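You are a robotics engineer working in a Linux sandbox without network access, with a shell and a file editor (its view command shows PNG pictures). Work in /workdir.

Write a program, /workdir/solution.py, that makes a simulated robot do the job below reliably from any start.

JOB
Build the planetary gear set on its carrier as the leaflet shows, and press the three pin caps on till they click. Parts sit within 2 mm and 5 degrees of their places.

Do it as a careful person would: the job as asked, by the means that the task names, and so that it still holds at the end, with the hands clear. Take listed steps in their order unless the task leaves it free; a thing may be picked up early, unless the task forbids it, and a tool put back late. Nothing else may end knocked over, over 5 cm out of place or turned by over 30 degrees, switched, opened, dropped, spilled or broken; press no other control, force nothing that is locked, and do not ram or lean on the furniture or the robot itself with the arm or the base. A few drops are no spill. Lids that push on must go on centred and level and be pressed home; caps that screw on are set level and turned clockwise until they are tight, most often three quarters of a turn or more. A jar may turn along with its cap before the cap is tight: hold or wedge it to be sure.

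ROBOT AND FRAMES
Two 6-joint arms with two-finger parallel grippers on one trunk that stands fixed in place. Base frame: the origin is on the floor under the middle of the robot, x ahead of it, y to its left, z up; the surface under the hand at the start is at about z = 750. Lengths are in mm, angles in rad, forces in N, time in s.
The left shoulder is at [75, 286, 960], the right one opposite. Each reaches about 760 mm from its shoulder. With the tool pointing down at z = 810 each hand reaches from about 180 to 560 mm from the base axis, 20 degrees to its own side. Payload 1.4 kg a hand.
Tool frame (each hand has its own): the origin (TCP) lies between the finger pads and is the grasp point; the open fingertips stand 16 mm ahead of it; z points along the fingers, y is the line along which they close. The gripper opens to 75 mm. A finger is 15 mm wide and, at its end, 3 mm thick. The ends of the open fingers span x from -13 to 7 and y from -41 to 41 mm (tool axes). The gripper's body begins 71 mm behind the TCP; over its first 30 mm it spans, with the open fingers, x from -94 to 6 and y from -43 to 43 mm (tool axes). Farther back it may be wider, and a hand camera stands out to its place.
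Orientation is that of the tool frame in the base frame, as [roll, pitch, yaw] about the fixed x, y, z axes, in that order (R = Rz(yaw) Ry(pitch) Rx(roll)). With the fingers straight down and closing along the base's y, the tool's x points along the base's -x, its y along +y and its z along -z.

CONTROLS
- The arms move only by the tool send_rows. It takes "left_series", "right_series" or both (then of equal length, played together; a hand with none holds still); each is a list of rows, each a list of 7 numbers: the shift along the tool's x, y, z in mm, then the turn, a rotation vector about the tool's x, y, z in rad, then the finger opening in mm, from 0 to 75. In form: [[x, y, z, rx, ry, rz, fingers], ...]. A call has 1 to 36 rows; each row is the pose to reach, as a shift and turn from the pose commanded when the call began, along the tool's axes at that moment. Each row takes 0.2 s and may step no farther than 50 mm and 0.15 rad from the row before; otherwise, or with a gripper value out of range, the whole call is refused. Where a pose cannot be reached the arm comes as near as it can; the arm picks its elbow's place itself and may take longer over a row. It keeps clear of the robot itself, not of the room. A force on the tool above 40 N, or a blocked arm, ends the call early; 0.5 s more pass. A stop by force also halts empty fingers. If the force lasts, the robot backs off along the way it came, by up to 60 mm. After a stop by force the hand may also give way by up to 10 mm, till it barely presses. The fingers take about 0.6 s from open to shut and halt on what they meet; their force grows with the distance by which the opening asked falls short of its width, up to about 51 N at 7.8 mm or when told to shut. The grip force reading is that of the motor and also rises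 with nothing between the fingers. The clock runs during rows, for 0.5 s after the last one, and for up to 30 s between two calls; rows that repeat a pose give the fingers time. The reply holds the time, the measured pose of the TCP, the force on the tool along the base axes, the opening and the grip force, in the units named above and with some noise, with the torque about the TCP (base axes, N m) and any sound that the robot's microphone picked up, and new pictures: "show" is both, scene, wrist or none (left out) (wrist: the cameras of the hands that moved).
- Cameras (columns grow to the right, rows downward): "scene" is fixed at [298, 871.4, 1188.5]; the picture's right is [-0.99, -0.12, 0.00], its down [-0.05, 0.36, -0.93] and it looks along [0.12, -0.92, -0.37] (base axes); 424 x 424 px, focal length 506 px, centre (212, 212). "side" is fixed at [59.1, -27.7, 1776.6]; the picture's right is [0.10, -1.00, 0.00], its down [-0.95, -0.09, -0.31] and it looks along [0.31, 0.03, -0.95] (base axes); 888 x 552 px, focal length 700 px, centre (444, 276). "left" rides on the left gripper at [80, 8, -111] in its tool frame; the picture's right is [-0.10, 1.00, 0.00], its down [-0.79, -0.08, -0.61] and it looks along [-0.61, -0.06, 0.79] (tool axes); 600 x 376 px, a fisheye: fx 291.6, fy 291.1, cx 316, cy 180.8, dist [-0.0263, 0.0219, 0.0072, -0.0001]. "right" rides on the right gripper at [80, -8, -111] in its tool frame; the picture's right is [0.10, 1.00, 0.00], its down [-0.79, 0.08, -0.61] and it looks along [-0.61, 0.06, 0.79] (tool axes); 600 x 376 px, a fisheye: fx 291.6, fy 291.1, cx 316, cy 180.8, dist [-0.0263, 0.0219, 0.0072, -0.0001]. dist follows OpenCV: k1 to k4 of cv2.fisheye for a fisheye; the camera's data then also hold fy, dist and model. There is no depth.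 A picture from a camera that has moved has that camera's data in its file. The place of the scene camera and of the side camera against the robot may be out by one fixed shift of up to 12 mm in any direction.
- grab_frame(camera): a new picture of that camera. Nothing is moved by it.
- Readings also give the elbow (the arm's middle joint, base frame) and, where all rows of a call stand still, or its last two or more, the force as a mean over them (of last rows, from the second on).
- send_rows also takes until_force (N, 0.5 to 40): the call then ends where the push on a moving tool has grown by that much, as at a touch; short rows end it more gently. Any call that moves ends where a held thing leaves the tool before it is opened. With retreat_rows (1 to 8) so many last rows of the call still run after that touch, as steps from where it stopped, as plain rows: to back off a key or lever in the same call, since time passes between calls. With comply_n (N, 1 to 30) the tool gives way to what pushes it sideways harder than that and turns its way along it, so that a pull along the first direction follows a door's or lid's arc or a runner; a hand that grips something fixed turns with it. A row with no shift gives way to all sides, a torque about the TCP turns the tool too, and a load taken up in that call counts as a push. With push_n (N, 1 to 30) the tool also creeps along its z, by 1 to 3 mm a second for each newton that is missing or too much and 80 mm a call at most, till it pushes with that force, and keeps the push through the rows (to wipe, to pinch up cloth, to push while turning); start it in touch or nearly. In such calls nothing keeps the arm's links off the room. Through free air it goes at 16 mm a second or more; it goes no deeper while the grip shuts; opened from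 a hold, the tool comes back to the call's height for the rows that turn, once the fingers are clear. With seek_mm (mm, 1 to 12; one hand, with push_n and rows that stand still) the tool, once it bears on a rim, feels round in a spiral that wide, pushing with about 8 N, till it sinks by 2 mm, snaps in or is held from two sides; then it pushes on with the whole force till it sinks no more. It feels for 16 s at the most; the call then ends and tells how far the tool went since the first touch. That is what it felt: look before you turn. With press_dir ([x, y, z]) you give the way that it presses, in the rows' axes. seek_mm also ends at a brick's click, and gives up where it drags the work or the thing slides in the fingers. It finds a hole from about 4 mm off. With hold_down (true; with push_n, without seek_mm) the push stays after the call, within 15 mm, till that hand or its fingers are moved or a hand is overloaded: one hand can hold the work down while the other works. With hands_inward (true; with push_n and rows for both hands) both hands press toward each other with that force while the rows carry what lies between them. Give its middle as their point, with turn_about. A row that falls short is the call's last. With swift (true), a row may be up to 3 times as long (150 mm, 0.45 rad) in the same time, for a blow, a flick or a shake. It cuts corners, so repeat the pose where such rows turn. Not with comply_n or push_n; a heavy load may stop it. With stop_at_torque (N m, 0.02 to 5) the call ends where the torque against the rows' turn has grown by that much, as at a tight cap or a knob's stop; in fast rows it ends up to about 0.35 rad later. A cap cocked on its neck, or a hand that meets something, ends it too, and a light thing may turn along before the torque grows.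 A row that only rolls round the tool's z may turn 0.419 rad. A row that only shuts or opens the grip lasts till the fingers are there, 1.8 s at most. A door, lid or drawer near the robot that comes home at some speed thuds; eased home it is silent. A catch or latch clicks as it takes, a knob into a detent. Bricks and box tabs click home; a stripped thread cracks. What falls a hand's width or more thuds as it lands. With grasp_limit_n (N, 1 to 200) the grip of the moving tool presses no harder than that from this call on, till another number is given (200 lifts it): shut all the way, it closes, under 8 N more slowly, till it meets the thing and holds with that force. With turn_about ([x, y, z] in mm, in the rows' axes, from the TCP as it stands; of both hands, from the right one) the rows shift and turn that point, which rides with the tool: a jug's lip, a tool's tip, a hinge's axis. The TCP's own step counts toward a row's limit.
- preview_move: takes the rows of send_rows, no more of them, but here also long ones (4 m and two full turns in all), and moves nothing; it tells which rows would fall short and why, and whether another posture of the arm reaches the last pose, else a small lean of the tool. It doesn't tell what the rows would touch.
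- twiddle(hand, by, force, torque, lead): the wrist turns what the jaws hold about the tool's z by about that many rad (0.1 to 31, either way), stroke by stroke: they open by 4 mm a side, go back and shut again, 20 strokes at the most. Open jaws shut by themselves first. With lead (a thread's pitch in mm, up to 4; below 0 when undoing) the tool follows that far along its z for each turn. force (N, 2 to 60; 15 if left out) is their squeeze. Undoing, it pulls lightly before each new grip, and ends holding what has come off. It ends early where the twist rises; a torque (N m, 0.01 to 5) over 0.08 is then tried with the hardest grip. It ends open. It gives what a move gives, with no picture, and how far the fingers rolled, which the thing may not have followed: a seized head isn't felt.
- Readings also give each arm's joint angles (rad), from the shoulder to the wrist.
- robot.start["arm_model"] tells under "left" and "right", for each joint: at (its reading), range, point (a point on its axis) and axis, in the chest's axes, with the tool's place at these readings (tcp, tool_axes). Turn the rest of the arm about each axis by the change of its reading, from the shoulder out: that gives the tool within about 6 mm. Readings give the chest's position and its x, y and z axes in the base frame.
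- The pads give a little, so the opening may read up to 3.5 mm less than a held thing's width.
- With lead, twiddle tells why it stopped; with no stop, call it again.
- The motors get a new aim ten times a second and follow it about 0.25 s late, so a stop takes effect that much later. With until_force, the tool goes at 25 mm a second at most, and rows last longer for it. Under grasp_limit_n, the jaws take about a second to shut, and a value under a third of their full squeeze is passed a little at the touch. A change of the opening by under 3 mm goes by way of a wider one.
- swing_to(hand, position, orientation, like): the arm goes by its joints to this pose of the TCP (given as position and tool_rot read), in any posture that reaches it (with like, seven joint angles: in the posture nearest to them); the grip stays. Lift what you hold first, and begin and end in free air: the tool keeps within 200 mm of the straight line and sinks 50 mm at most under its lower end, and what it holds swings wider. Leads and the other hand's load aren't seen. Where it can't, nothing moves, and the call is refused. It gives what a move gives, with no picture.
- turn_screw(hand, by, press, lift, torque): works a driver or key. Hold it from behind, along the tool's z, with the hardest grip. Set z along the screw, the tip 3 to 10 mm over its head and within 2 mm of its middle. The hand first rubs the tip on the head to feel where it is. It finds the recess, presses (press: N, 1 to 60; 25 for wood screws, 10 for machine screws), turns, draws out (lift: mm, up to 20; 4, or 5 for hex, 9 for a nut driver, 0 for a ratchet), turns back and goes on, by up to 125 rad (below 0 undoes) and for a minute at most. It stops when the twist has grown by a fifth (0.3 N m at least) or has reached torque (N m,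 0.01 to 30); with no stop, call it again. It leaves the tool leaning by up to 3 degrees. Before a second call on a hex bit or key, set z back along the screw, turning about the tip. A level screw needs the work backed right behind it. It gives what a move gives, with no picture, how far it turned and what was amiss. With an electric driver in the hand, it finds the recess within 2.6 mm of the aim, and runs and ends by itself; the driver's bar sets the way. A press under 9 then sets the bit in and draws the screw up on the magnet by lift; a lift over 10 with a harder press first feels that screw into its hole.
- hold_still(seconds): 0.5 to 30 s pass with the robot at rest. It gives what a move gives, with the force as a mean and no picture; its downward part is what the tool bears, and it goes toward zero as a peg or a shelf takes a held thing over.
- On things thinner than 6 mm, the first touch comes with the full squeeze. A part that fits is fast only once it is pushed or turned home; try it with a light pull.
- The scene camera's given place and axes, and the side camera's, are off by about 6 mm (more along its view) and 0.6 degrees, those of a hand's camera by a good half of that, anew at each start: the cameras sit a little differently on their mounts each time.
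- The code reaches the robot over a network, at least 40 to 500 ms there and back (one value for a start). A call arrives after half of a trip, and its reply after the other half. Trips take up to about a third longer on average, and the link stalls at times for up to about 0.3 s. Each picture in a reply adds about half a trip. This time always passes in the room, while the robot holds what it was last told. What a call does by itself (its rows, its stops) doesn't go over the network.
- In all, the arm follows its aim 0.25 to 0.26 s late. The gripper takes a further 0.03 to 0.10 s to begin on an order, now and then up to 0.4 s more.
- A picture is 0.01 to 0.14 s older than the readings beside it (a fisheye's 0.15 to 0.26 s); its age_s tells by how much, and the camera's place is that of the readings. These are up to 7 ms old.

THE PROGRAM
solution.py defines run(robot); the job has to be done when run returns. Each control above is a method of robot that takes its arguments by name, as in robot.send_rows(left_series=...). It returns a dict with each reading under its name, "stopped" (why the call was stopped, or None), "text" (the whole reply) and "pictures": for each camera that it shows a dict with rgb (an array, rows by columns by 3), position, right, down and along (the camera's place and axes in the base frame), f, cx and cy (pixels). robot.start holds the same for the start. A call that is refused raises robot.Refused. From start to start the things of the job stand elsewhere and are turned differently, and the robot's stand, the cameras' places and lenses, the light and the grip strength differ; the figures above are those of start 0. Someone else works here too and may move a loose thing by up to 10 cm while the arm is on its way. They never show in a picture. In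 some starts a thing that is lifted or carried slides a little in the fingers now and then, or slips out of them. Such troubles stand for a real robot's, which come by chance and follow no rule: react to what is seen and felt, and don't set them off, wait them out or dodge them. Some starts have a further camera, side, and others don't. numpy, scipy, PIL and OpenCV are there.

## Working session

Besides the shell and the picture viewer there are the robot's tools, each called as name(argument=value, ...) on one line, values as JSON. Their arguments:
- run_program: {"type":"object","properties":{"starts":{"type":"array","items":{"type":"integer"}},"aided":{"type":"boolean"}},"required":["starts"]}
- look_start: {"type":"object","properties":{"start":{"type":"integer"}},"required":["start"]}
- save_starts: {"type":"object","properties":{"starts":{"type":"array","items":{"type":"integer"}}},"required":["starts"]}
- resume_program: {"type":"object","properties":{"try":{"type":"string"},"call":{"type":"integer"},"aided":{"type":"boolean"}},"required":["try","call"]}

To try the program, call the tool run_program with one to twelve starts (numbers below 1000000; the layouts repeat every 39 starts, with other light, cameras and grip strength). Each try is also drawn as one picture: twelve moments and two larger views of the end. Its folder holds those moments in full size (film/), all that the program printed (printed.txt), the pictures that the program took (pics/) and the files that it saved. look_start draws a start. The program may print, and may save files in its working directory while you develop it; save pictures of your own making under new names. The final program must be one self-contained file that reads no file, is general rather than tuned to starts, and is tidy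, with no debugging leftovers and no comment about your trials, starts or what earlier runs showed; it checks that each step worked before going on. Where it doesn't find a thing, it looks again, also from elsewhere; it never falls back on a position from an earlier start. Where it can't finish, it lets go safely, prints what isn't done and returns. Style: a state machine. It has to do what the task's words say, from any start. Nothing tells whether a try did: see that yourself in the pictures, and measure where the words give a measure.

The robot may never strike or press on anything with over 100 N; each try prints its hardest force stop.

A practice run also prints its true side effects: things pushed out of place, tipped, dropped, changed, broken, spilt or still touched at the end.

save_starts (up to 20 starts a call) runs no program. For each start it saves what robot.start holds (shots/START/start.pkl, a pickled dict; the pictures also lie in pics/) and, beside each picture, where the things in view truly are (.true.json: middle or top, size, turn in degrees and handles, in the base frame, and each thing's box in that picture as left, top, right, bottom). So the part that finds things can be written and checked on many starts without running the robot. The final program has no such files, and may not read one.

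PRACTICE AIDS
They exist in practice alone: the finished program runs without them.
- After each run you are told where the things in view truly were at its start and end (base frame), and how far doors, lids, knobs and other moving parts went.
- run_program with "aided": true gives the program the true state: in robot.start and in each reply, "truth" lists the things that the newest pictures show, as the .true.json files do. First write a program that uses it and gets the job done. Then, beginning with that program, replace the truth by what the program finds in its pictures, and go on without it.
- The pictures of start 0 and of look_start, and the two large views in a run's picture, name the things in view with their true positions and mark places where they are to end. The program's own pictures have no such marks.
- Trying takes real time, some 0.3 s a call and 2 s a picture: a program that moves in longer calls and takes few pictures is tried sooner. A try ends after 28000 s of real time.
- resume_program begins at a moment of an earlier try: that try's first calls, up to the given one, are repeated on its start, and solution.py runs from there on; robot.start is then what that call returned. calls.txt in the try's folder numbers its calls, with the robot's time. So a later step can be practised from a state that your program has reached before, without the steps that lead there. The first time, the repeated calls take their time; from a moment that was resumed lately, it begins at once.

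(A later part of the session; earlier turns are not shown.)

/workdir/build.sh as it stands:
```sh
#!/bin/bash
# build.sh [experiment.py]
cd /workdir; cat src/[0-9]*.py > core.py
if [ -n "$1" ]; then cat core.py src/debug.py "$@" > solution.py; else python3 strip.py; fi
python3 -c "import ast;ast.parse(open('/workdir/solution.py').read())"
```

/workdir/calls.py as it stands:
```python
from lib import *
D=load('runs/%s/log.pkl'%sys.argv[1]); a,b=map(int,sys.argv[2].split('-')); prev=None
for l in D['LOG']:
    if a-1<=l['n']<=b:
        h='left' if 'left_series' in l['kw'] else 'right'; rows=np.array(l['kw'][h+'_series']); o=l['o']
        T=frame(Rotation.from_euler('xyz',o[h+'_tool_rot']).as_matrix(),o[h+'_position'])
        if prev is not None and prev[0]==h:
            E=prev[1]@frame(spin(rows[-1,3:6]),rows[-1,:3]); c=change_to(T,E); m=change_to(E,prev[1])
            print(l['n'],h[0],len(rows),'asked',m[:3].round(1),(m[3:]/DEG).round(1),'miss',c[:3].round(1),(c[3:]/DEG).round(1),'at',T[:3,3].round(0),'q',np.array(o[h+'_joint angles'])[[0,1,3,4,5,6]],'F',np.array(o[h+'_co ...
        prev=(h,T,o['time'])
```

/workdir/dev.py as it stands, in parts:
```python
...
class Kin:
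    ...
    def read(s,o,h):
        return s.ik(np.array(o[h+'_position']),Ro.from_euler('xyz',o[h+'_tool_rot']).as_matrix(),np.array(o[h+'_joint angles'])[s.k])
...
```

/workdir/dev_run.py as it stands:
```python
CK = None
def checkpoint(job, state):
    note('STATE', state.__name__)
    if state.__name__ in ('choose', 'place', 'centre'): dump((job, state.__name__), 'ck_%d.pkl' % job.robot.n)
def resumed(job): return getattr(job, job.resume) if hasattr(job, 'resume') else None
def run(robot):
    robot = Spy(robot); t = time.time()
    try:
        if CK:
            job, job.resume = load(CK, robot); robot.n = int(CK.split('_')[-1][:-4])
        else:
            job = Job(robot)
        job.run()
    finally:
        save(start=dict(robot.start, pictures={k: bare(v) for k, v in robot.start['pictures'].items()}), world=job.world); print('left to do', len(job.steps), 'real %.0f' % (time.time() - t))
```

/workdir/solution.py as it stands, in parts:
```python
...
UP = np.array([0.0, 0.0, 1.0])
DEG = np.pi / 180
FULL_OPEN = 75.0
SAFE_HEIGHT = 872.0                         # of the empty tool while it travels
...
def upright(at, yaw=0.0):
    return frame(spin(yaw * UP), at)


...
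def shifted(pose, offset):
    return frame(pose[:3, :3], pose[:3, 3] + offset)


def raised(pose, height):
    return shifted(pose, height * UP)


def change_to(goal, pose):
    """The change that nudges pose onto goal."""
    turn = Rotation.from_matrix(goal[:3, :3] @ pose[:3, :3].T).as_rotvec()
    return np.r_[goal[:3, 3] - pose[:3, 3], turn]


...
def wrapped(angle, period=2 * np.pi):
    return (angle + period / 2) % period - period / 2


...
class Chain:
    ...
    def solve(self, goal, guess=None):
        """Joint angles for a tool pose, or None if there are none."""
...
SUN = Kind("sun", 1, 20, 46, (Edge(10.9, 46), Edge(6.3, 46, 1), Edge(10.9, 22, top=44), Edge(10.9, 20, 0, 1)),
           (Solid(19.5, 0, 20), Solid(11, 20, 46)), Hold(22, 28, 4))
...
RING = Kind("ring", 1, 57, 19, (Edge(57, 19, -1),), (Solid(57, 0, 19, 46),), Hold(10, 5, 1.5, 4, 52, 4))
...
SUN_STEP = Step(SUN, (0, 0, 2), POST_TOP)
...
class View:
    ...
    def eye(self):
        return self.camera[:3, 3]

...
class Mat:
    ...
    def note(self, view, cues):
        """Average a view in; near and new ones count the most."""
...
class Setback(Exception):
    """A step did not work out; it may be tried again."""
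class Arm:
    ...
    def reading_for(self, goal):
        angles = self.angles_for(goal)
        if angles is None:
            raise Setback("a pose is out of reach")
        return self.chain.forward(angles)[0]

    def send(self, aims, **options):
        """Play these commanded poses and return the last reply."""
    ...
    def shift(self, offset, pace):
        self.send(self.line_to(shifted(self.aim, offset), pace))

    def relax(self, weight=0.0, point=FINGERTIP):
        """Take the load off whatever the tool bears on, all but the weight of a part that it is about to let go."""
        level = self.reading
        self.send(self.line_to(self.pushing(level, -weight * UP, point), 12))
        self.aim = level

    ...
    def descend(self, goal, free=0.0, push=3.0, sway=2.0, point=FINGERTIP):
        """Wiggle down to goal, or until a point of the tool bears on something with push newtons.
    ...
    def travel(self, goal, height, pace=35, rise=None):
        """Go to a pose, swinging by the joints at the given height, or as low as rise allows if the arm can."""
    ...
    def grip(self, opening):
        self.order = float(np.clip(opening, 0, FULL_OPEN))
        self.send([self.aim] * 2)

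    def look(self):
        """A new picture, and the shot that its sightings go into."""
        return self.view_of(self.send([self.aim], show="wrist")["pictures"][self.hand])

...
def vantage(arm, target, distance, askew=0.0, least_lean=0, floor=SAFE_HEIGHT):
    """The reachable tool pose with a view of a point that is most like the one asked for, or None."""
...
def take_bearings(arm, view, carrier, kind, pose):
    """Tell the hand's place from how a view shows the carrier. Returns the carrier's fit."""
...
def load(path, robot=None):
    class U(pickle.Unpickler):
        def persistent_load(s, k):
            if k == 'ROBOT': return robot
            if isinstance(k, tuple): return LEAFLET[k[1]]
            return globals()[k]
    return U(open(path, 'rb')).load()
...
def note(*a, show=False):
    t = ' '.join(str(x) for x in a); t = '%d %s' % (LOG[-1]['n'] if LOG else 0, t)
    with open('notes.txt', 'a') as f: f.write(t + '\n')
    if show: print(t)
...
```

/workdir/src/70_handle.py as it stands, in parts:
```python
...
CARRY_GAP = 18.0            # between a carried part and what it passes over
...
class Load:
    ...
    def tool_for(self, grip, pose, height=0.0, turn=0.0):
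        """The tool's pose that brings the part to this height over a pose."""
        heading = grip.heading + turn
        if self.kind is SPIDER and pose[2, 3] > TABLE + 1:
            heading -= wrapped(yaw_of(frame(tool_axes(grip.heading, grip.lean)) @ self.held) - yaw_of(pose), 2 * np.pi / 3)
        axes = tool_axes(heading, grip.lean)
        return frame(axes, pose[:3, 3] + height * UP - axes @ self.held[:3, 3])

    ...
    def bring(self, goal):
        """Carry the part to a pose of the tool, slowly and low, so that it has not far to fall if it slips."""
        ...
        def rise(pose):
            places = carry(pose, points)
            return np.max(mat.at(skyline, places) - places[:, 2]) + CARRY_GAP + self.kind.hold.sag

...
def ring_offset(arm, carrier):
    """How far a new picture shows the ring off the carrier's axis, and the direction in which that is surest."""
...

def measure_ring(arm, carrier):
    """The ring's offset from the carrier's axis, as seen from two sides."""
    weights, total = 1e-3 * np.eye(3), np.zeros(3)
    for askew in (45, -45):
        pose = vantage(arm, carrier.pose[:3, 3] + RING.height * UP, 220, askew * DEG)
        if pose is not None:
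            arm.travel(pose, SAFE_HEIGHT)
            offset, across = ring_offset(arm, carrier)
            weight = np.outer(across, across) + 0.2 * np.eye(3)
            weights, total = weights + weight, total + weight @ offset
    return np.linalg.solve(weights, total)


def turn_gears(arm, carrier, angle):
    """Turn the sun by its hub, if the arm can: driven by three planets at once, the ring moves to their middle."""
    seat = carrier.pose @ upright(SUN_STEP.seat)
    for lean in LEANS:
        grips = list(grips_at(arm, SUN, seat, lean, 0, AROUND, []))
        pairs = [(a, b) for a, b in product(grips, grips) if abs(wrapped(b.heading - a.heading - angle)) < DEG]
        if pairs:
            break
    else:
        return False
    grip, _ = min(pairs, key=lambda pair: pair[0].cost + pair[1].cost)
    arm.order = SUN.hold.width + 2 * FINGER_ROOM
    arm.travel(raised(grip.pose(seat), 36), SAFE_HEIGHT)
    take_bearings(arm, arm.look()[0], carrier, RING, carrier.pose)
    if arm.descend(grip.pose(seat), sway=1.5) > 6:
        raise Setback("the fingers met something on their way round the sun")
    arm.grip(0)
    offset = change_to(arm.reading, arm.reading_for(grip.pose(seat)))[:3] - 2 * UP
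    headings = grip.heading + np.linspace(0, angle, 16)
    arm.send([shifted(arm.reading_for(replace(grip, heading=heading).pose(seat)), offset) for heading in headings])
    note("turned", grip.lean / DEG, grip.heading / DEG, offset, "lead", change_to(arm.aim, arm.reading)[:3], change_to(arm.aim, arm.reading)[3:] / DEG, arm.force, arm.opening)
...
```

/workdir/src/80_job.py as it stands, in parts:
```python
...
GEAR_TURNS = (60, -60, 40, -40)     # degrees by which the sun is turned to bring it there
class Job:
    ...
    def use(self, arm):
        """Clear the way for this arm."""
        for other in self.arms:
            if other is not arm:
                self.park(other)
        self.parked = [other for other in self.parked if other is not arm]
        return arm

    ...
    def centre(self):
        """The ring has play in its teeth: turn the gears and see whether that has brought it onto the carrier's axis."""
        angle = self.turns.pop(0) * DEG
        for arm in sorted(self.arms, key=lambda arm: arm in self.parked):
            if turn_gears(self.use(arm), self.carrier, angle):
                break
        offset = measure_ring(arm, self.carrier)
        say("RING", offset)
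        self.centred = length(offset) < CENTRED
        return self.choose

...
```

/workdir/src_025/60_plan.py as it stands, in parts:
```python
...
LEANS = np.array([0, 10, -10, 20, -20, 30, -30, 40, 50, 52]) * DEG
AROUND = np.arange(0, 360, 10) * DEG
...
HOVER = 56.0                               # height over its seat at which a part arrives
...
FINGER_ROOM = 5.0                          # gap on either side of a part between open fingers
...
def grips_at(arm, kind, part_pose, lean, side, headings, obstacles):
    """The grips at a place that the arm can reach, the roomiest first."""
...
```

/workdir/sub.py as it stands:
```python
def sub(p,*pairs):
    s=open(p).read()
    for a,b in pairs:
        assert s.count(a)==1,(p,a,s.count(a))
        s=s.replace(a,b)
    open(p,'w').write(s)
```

```bash
cd /workdir; python3 - <<'E'
from sub import sub
s=open('src/70_handle.py').read()
a=s.index('def measure_ring')
s=s[:a]+'''def measure_ring(arm, carrier):
    """The ring's offset from the carrier's axis, as seen from two sides."""
    weights, total = np.zeros((3, 3)), np.zeros(3)
    for askew in (45, -45):
        pose = vantage(arm, carrier.pose[:3, 3] + RING.height * UP, 220, askew * DEG)
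        if pose is not None:
            arm.travel(pose, SAFE_HEIGHT)
            offset, across = ring_offset(arm, carrier)
            weight = np.outer(across, across) + 0.2 * np.eye(3)
            weights, total = weights + weight, total + weight @ offset
    if not weights.any():
        raise Setback("there is no view of the ring")
    return np.linalg.solve(weights, total)


def turn_gears(arm, grip, carrier, angle):
    """Turn the sun by its hub: driven by three planets at once, the ring moves to their middle."""
    arm.order = SUN.hold.width + 2 * FINGER_ROOM
    arm.travel(raised(grip.pose(carrier.pose @ upright(SUN_STEP.seat)), 36), SAFE_HEIGHT)
    take_bearings(arm, arm.look()[0], carrier, RING, carrier.pose)
    seat = carrier.pose @ upright(SUN_STEP.seat)
    if arm.descend(grip.pose(seat), sway=1.5) > 6:
        raise Setback("the fingers met something on their way round the sun")
    arm.grip(0)
    offset = change_to(arm.reading, arm.reading_for(grip.pose(seat)))[:3] - 2 * UP
    headings = grip.heading + np.linspace(0, angle, 16)
    arm.send([shifted(arm.reading_for(replace(grip, heading=heading).pose(seat)), offset) for heading in headings])
    note("turned", grip.lean / DEG, grip.heading / DEG, offset, "lead", change_to(arm.aim, arm.reading)[:3], change_to(arm.aim, arm.reading)[3:] / DEG, arm.force, arm.opening)
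    arm.relax()
    arm.grip(SUN.hold.width + 2 * FINGER_ROOM)
    arm.shift(40 * UP, 8)
    arm.grip(FULL_OPEN)
'''
open('src/70_handle.py','w').write(s)
open('src/60_plan.py','a').write('''

def plan_turn(arms, carrier, angle):
    """The arm and the grip with which the seated sun is most easily turned by an angle."""
    seat = carrier.pose @ upright(SUN_STEP.seat)
    for lean, arm in product(LEANS, arms):
        grips = list(grips_at(arm, SUN, seat, lean, 0, AROUND, []))
        pairs = [(a, b) for a, b in product(grips, grips) if abs(wrapped(b.heading - a.heading - angle)) < DEG]
        if pairs:
            return arm, min(pairs, key=lambda pair: pair[0].cost + pair[1].cost)[0]
    raise Setback("neither arm can turn the sun")
''')
sub('src/80_job.py',
('''        for arm in sorted(self.arms, key=lambda arm: arm in self.parked):
            if turn_gears(self.use(arm), self.carrier, angle):
                break
''','''        arm, grip = plan_turn(self.arms, self.carrier, angle)
        turn_gears(self.use(arm), grip, self.carrier, angle)
'''))
E
./build.sh; awk 'length>125 {print FILENAME":"FNR": "length}' solution.py
cat > btest.py <<'E'
# offline check of the low carry and of the turn's plan from saved checkpoints
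from lib import *
import glob,re,time
G=vantage.__globals__
G['note']=lambda *a,**k: print('   ',*a) if a and str(a[0]).startswith('low') else None
for run in ('025_start299','025_start285','025_start277'):
    ns=[int(l.split()[0]) for l in open(f'runs/{run}/notes.txt') if 'STATE place' in l]
    for n in ns:
        job,_=load(f'runs/{run}/ck_{n}.pkl',None)
        load_,step=job.load,job.steps[0]; load_.arm.send=lambda *a,**k:None
        t=time.time();print(run,step.kind.name,'lean %.0f'%(load_.grip.lean/DEG),'z now %.0f'%load_.arm.reading[2,3],end='')
        load_.bring(load_.tool_for(job.route.put,job.seat,min(HOVER,step.entry-step.seat[2]+34)))
    print([(a.hand,g.lean/DEG,g.heading/DEG) for a,g in [plan_turn(job.arms,job.carrier,k*DEG) for k in GEAR_TURNS]],time.time()-t)
E
./build.sh dev_run.py; OMP_NUM_THREADS=1 timeout 500 python3 btest.py 2>&1 | cut -c1-220
```

```text
solution.py:287: 132
solution.py:323: 128
solution.py:520: 127
solution.py:551: 126
solution.py:612: 134
solution.py:650: 132
solution.py:722: 126
solution.py:807: 131
solution.py:930: 126
solution.py:1378: 126
solution.py:1434: 127
solution.py:1632: 128
solution.py:1778: 127
025_start299 washer lean 0 z now 786    low 0.37 [832, 832, 831, 831, 831, 831, 842, 850, 849, 849, 849, 849, 849, 849] high 872
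025_start299 washer lean 0 z now 785    low 0.54 [831, 831, 831, 831, 844, 850, 849, 849, 849, 849] high 871
025_start299 washer lean 0 z now 788    low 0.39 [833, 833, 833, 832, 832, 832, 832, 832, 831, 844, 850, 850, 850, 849] high 872
025_start299 bearing lean 0 z now 789    low 0.36 [836, 836, 836, 836, 849, 855, 854, 854, 854, 854, 854, 854] high 875
025_start299 bearing lean 20 z now 793    low 0.28 [839, 839, 838, 838, 838, 848, 857, 857, 857, 857, 857, 857, 857] high 890
025_start299 bearing lean 0 z now 789    low 0.37 [834, 834, 847, 853, 853, 853, 853, 853, 853] high 880
025_start299 sun lean 0 z now 812    low 0.37 [829, 829, 829, 836, 851, 866, 874, 874, 874, 874, 874, 874] high 908
025_start299 planet lean 10 z now 789    low 0.47 [819, 836, 851, 866, 869, 869, 869, 869, 869, 869, 869, 869, 869] high 877
025_start299 planet lean 20 z now 792    low 0.43 [816, 815, 815, 817, 817, 817, 817, 816, 823, 834, 846, 854, 865, 871, 871, 870, 870, 870, 870] high 890
025_start299 planet lean 20 z now 794    low 0.18 [815, 815, 826, 842, 860, 872, 872, 873, 873, 873, 873, 873, 873] high 882
025_start299 ring lean 0 z now 773    low 0.42 [818, 823, 838, 853, 868, 875, 875, 876, 876, 877, 877, 878, 878] high 883
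025_start299 spider lean 0 z now 789    low 0.45 [807, 807, 807, 807, 807, 819, 831, 844, 860, 866, 867, 867, 867, 868, 868, 868] high 884
025_start299 cap lean 0 z now 787    low 0.30 [807, 807, 807, 809, 809, 809, 819, 831, 843, 858, 864, 864, 863, 863, 863, 863, 863] high 872
025_start299 cap lean 10 z now 791    low 0.76 [809, 809, 808, 813, 828, 843, 858, 866, 866, 866, 866] high 877
025_start299 cap lean 0 z now 786    low 0.35 [832, 832, 831, 831, 842, 857, 863, 863, 862, 862] high 871
[('left', np.float64(0.0), np.float64(310.0)), ('left', np.float64(0.0), np.float64(10.0)), ('left', np.float64(0.0), np.float64(320.0)), ('left', np.float64(0.0), np.float64(0.0))] 0.8528594970703125
025_start285 washer lean 30 z now 791    low 0.56 [837, 838, 838, 838, 838, 839, 839, 839, 852, 859, 859, 859, 860, 860, 860] high 884
025_start285 washer lean 10 z now 789    low 0.40 [835, 835, 835, 850, 854, 854, 854, 854] high 876
025_start285 washer lean 0 z now 784    low 0.15 [829, 829, 829, 830, 830, 830, 830, 831, 831, 836, 851, 852, 852, 853, 853] high 883
025_start285 bearing lean 20 z now 793    low 0.40 [842, 849, 861, 860, 860, 860, 860, 860, 860] high 882
025_start285 bearing lean 20 z now 798    low 0.54 [841, 841, 842, 842, 842, 842, 843, 843, 843, 848, 860, 863, 863, 864, 864, 864] high 906
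025_start285 bearing lean 20 z now 798    low 0.58 [843, 843, 844, 844, 844, 861, 864, 864, 865] high 885
025_start285 sun lean 20 z now 815    low 0.48 [834, 834, 834, 834, 834, 834, 834, 837, 848, 860, 871, 880, 880, 880, 881, 881, 881] high 925
025_start285 planet lean 30 z now 801    low 0.51 [820, 821, 821, 835, 847, 862, 873, 879, 880, 880, 880, 880, 880, 880] high 903
025_start285 planet lean 10 z now 792    low 0.33 [814, 814, 814, 814, 814, 813, 825, 839, 850, 865, 870, 870, 870, 870, 870] high 880
025_start285 planet lean 20 z now 795    low 0.38 [817, 824, 841, 858, 870, 875, 875, 875, 875, 875, 875, 875, 875, 875] high 882
025_start285 ring lean 10 z now 774    low 0.21 [826, 842, 857, 872, 879, 880, 880, 880, 879, 879, 879, 878] high 887
025_start285 spider lean 20 z now 796    low 0.41 [833, 849, 864, 874, 874, 874, 874, 874, 874, 874] high 892
025_start285 cap lean 30 z now 791    low 0.42 [814, 814, 814, 815, 815, 815, 822, 837, 849, 862, 874, 874, 875, 875, 875] high 882
025_start285 cap lean 10 z now 791    low 0.40 [810, 810, 810, 824, 842, 857, 868, 868, 868, 868] high 878
025_start285 cap lean 20 z now 796    low 0.40 [816, 815, 819, 834, 849, 863, 872, 872, 872, 871, 871, 871] high 882
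[('left', np.float64(20.0), np.float64(300.0)), ('left', np.float64(20.0), np.float64(0.0)), ('left', np.float64(20.0), np.float64(310.0)), ('left', np.float64(20.0), np.float64(350.0))] 3.3737895488739014
025_start277 washer lean 0 z now 788    low 0.28 [832, 832, 832, 836, 848, 851, 851, 850, 850, 850, 850, 850] high 879
025_start277 washer lean 20 z now 792    low 0.52 [840, 840, 839, 839, 839, 839, 838, 838, 848, 857, 856, 856, 856, 856, 855] high 881
025_start277 washer lean 0 z now 790    low 0.30 [834, 834, 834, 834, 834, 834, 842, 853, 853, 853, 852, 852] high 876
025_start277 bearing lean 0 z now 792    low 0.28 [838, 838, 838, 839, 856, 856, 856, 856, 856, 856, 856, 856, 856, 855] high 878
025_start277 bearing lean 0 z now 791    low 0.44 [836, 836, 844, 855, 855, 855, 855] high 877
025_start277 bearing lean 20 z now 790    low 0.57 [836, 836, 836, 836, 836, 836, 836, 836, 837, 837, 837, 837, 837, 837, 845, 857, 857, 857, 857] high 881
025_start277 sun lean 0 z now 808    low 0.27 [832, 832, 831, 831, 831, 841, 855, 867, 875, 875, 875, 875, 875, 875] high 898
025_start277 planet lean 0 z now 790    low 0.24 [811, 823, 840, 855, 869, 869, 869, 868, 868, 868, 868, 868, 868, 868] high 877
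025_start277 planet lean 0 z now 790    low 0.40 [811, 817, 831, 848, 862, 868, 868, 868, 868, 868] high 875
025_start277 planet lean 20 z now 795    low 0.38 [811, 811, 811, 811, 811, 811, 811, 811, 811, 814, 813, 811, 819, 830, 838, 847, 855, 864, 870, 870, 871, 871] high 920
025_start277 ring lean 10 z now 776    low 0.49 [824, 823, 837, 852, 864, 878, 879, 879, 880, 880, 880, 880, 880] high 888
025_start277 spider lean 0 z now 791    low 0.36 [807, 807, 807, 807, 807, 808, 808, 808, 819, 832, 844, 857, 867, 867, 867, 868, 868, 868, 869, 869, 870] high 887
025_start277 cap lean 10 z now 790    low 0.50 [807, 807, 807, 808, 823, 835, 850, 866, 866, 866, 866, 866, 866] high 885
025_start277 cap lean 10 z now 790    low 0.69 [811, 818, 836, 853, 865, 868, 868, 868, 867] high 874
025_start277 cap lean 20 z now 786    low 0.42 [806, 806, 807, 807, 819, 834, 852, 865, 865, 865, 865, 865, 865] high 874
[('left', np.float64(0.0), np.float64(300.0)), ('left', np.float64(0.0), np.float64(0.0)), ('left', np.float64(0.0), np.float64(260.0)), ('left', np.float64(0.0), np.float64(300.0))] 0.8985278606414795
```

```bash
cd /workdir; for r in 025_start285 025_start299 025_start300 025_start309 025_start301 025_start290 025_start277 024_start262 024_start268; do n=$(grep -A40 "STEP 10" runs/$r/notes.txt | grep -m1 "STATE place" | cut -d' ' -f1); echo $r; python3 calls.py $r $((n-1))-$((n+1)) | cut -c1-150; grep -E "^$((n+2)) (held|carrier)" runs/$r/notes.txt; done
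```

```text
025_start285
488 l 1 asked [-0.7  1.1 -0.1] [-0.   0.2  0.2] miss [ 1.  -0.7  0.4] [ 0.  -0.2 -0.1] at [557. 227. 770.] q [ 0.16  1.07  1.04  0.82  1.6  -0.04] F [
489 l 5 asked [ 0.  0. 25.] [0. 0. 0.] miss [ -9.2   4.  -20.6] [1.1 2.2 0.2] at [548. 231. 774.] q [ 0.16  1.06  1.03  0.87  1.61 -0.04] F [-0.9  1. 
490 l 2 asked [-10.    4.5 -19.9] [1.1 2.2 0.3] miss [ 9.5 -3.9 18.6] [-0.6 -2.2 -0.3] at [547. 232. 773.] q [ 0.16  1.07  1.03  0.87  1.62 -0.04] F [
025_start299
529 l 1 asked [-0.5  0.2 -0.5] [0.2 0.3 0.3] miss [-0.2  0.5  0.3] [ 0.  -0.  -0.1] at [459. 362. 766.] q [-0.15  0.85  1.48  0.78  1.54 -0.17] F [-5.
530 l 5 asked [ 0.1 -0.1 25. ] [0. 0. 0.] miss [ -5.8   0.2 -18.1] [ 0.2  1.5 -0.1] at [453. 362. 773.] q [-0.15  0.85  1.47  0.82  1.55 -0.17] F [-1.
531 l 2 asked [ -6.9   1.  -18. ] [0.4 1.6 0. ] miss [ 8.2  1.9 13.8] [ 0.4 -1.9  0.1] at [454. 365. 769.] q [-0.15  0.85  1.47  0.8   1.56 -0.17] F [
025_start300
467 l 1 asked [-0.  -0.2 -0.3] [-0.   0.   0.2] miss [0.  0.2 0.3] [ 0.  -0.  -0.2] at [449. 218. 768.] q [ 0.18  0.61  1.92  0.29  1.47 -0.14] F [0. 
468 l 5 asked [-0.  0. 25.] [0. 0. 0.] miss [-12.7   5.  -17.8] [ 1.2  3.1 -0.1] at [436. 223. 776.] q [ 0.18  0.59  1.91  0.38  1.48 -0.14] F [-0.5  
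469 l 2 asked [-13.9   5.7 -17.2] [ 1.2  3.1 -0.1] miss [12.4 -2.8 14.9] [-0.4 -2.9  0.2] at [434. 226. 773.] q [ 0.18  0.59  1.91  0.37  1.5  -0.15] 
025_start309
442 l 1 asked [0.6 0.4 0.2] [-0.2 -0.1 -0.3] miss [-0.6 -0.4 -0.2] [0.2 0.1 0.3] at [574. 341. 771.] q [-0.09  1.15  0.88  0.92  1.65  0.43] F [-0.8  
443 l 5 asked [ 0.  0. 25.] [0. 0. 0.] miss [-10.2   1.3 -17.3] [0.5 2.5 0.1] at [564. 343. 778.] q [-0.09  1.14  0.86  0.99  1.66  0.43] F [-2.7  0.2
444 l 2 asked [-11.    0.8 -16.9] [0.5 2.5 0.2] miss [10.4  0.6 12.1] [ 0.1 -2.5 -0.2] at [563. 344. 774.] q [-0.09  1.14  0.87  0.97  1.67  0.43] F [
025_start301
531 l 1 asked [ 0.1  0.  -0.1] [-0.   0.1  0. ] miss [-0.1 -0.   0.1] [ 0.  -0.1 -0. ] at [542. 178. 767.] q [0.25 1.13 0.94 0.92 1.62 0.11] F [-2.3  
532 l 5 asked [ 0. -0. 25.] [0. 0. 0.] miss [-10.5   1.5 -19.8] [-0.   2.7 -0.2] at [531. 180. 772.] q [0.25 1.12 0.92 0.99 1.61 0.11] F [-0.6  0.1 -4
533 l 2 asked [-11.5   1.2 -19.1] [ 0.   2.8 -0.1] miss [10.5 -2.8 17.9] [-0.5 -2.5  0.2] at [530. 178. 771.] q [0.25 1.13 0.92 0.99 1.6  0.11] F [-2.
025_start290
490 l 1 asked [-0.6  0.3  0.4] [0.1 0.2 0.1] miss [ 0.5 -0.5 -0.3] [-0.1 -0.2 -0.1] at [284. 107. 768.] q [0.66 0.52 2.09 0.49 1.53 0.19] F [ 1.4 -0.3
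491 l 5 asked [-0. -0. 25.] [0. 0. 0.] miss [-2.5  0.9 -9.8] [-0.   0.8 -0. ] at [281. 108. 783.] q [0.66 0.48 2.07 0.56 1.52 0.19] F [-0.3  0.4 -4.6]
492 l 12 asked [ 107.7 -113.3   59.1] [ -0.5  -2.3 -40.2] miss [-2.6 -0.6  0.7] [ 0.1  1.1 -0.1] at [386.  -6. 843.] q [ 0.77  0.93  1.01  1.18  1.51 
493 held -0.6:0.80 -0.7:0.84 -2.4:0.43 -5.7:0.08 [ 0.31 -0.11] [ 0.03 -0.47 -0.01]
493 carrier [-1.12  1.01  1.02] [ 0.    0.14 -0.19] 0.57 0.40
025_start277
512 l 1 asked [-0.1  0.6  0.5] [ 0.3 -0.   0.1] miss [-0.1 -0.7 -0.6] [-0.1  0.1 -0.1] at [526. 192. 770.] q [0.23 0.97 1.23 0.73 1.59 0.03] F [-5.5  
513 l 5 asked [ 0.1 -0.  25. ] [0. 0. 0.] miss [ -9.    1.4 -19.6] [ 0.2  2.4 -0.2] at [517. 194. 776.] q [0.23 0.96 1.22 0.8  1.59 0.02] F [-1.   0.7
514 l 2 asked [-10.3   1.4 -19.5] [ 0.3  2.6 -0.1] miss [ 9.7 -2.3 17. ] [-0.7 -2.4  0.2] at [516. 193. 773.] q [0.23 0.97 1.22 0.79 1.58 0.03] F [ 0.
024_start262
710 l 1 asked [-0.2  0.4 -0.4] [ 0.2 -0.   0.1] miss [ 0.2 -0.4  0.4] [-0.2  0.  -0.1] at [559. 281. 767.] q [ 0.05  1.13  0.94  0.91  1.59 -0.09] F [
711 l 5 asked [-0.  0. 25.] [0. 0. 0.] miss [ -7.    2.3 -16.3] [1.  2.1 0.1] at [552. 283. 776.] q [ 0.05  1.13  0.9   0.98  1.61 -0.09] F [-2.8  0.1
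712 l 2 asked [ -7.6   2.6 -15.5] [0.9 2.1 0.1] miss [ 7.   0.4 11.7] [-0.1 -1.8  0. ] at [552. 286. 772.] q [ 0.05  1.13  0.91  0.98  1.62 -0.09] F [
024_start268
573 l 1 asked [-0.5 -0.4  0.1] [-0.1  0.  -0.1] miss [0.6 0.4 0. ] [ 0.1 -0.   0.1] at [516. 406. 767.] q [-0.22  1.15  0.89  1.07  1.59 -0.  ] F [ 0.
574 l 5 asked [ 0. -0. 25.] [0. 0. 0.] miss [ -5.5   0.3 -18.4] [0.1 1.4 0.1] at [510. 406. 774.] q [-0.22  1.15  0.88  1.12  1.6  -0.  ] F [-2.3 -0.5
575 l 2 asked [ -5.9   0.6 -18.3] [0.2 1.5 0.1] miss [ 6.5  0.2 15.5] [ 0.4 -1.4 -0.4] at [511. 407. 771.] q [-0.22  1.16  0.88  1.11  1.61 -0.01] F [
```

```bash
cd /workdir; python3 - <<'E'
from sub import sub
sub('src/70_handle.py',("+ CARRY_GAP + self.kind.hold.sag","+ CARRY_GAP + 1.5 * self.kind.hold.sag"))
E
./build.sh dev_run.py; cp -r src src_027
```

```text
(no output)
```

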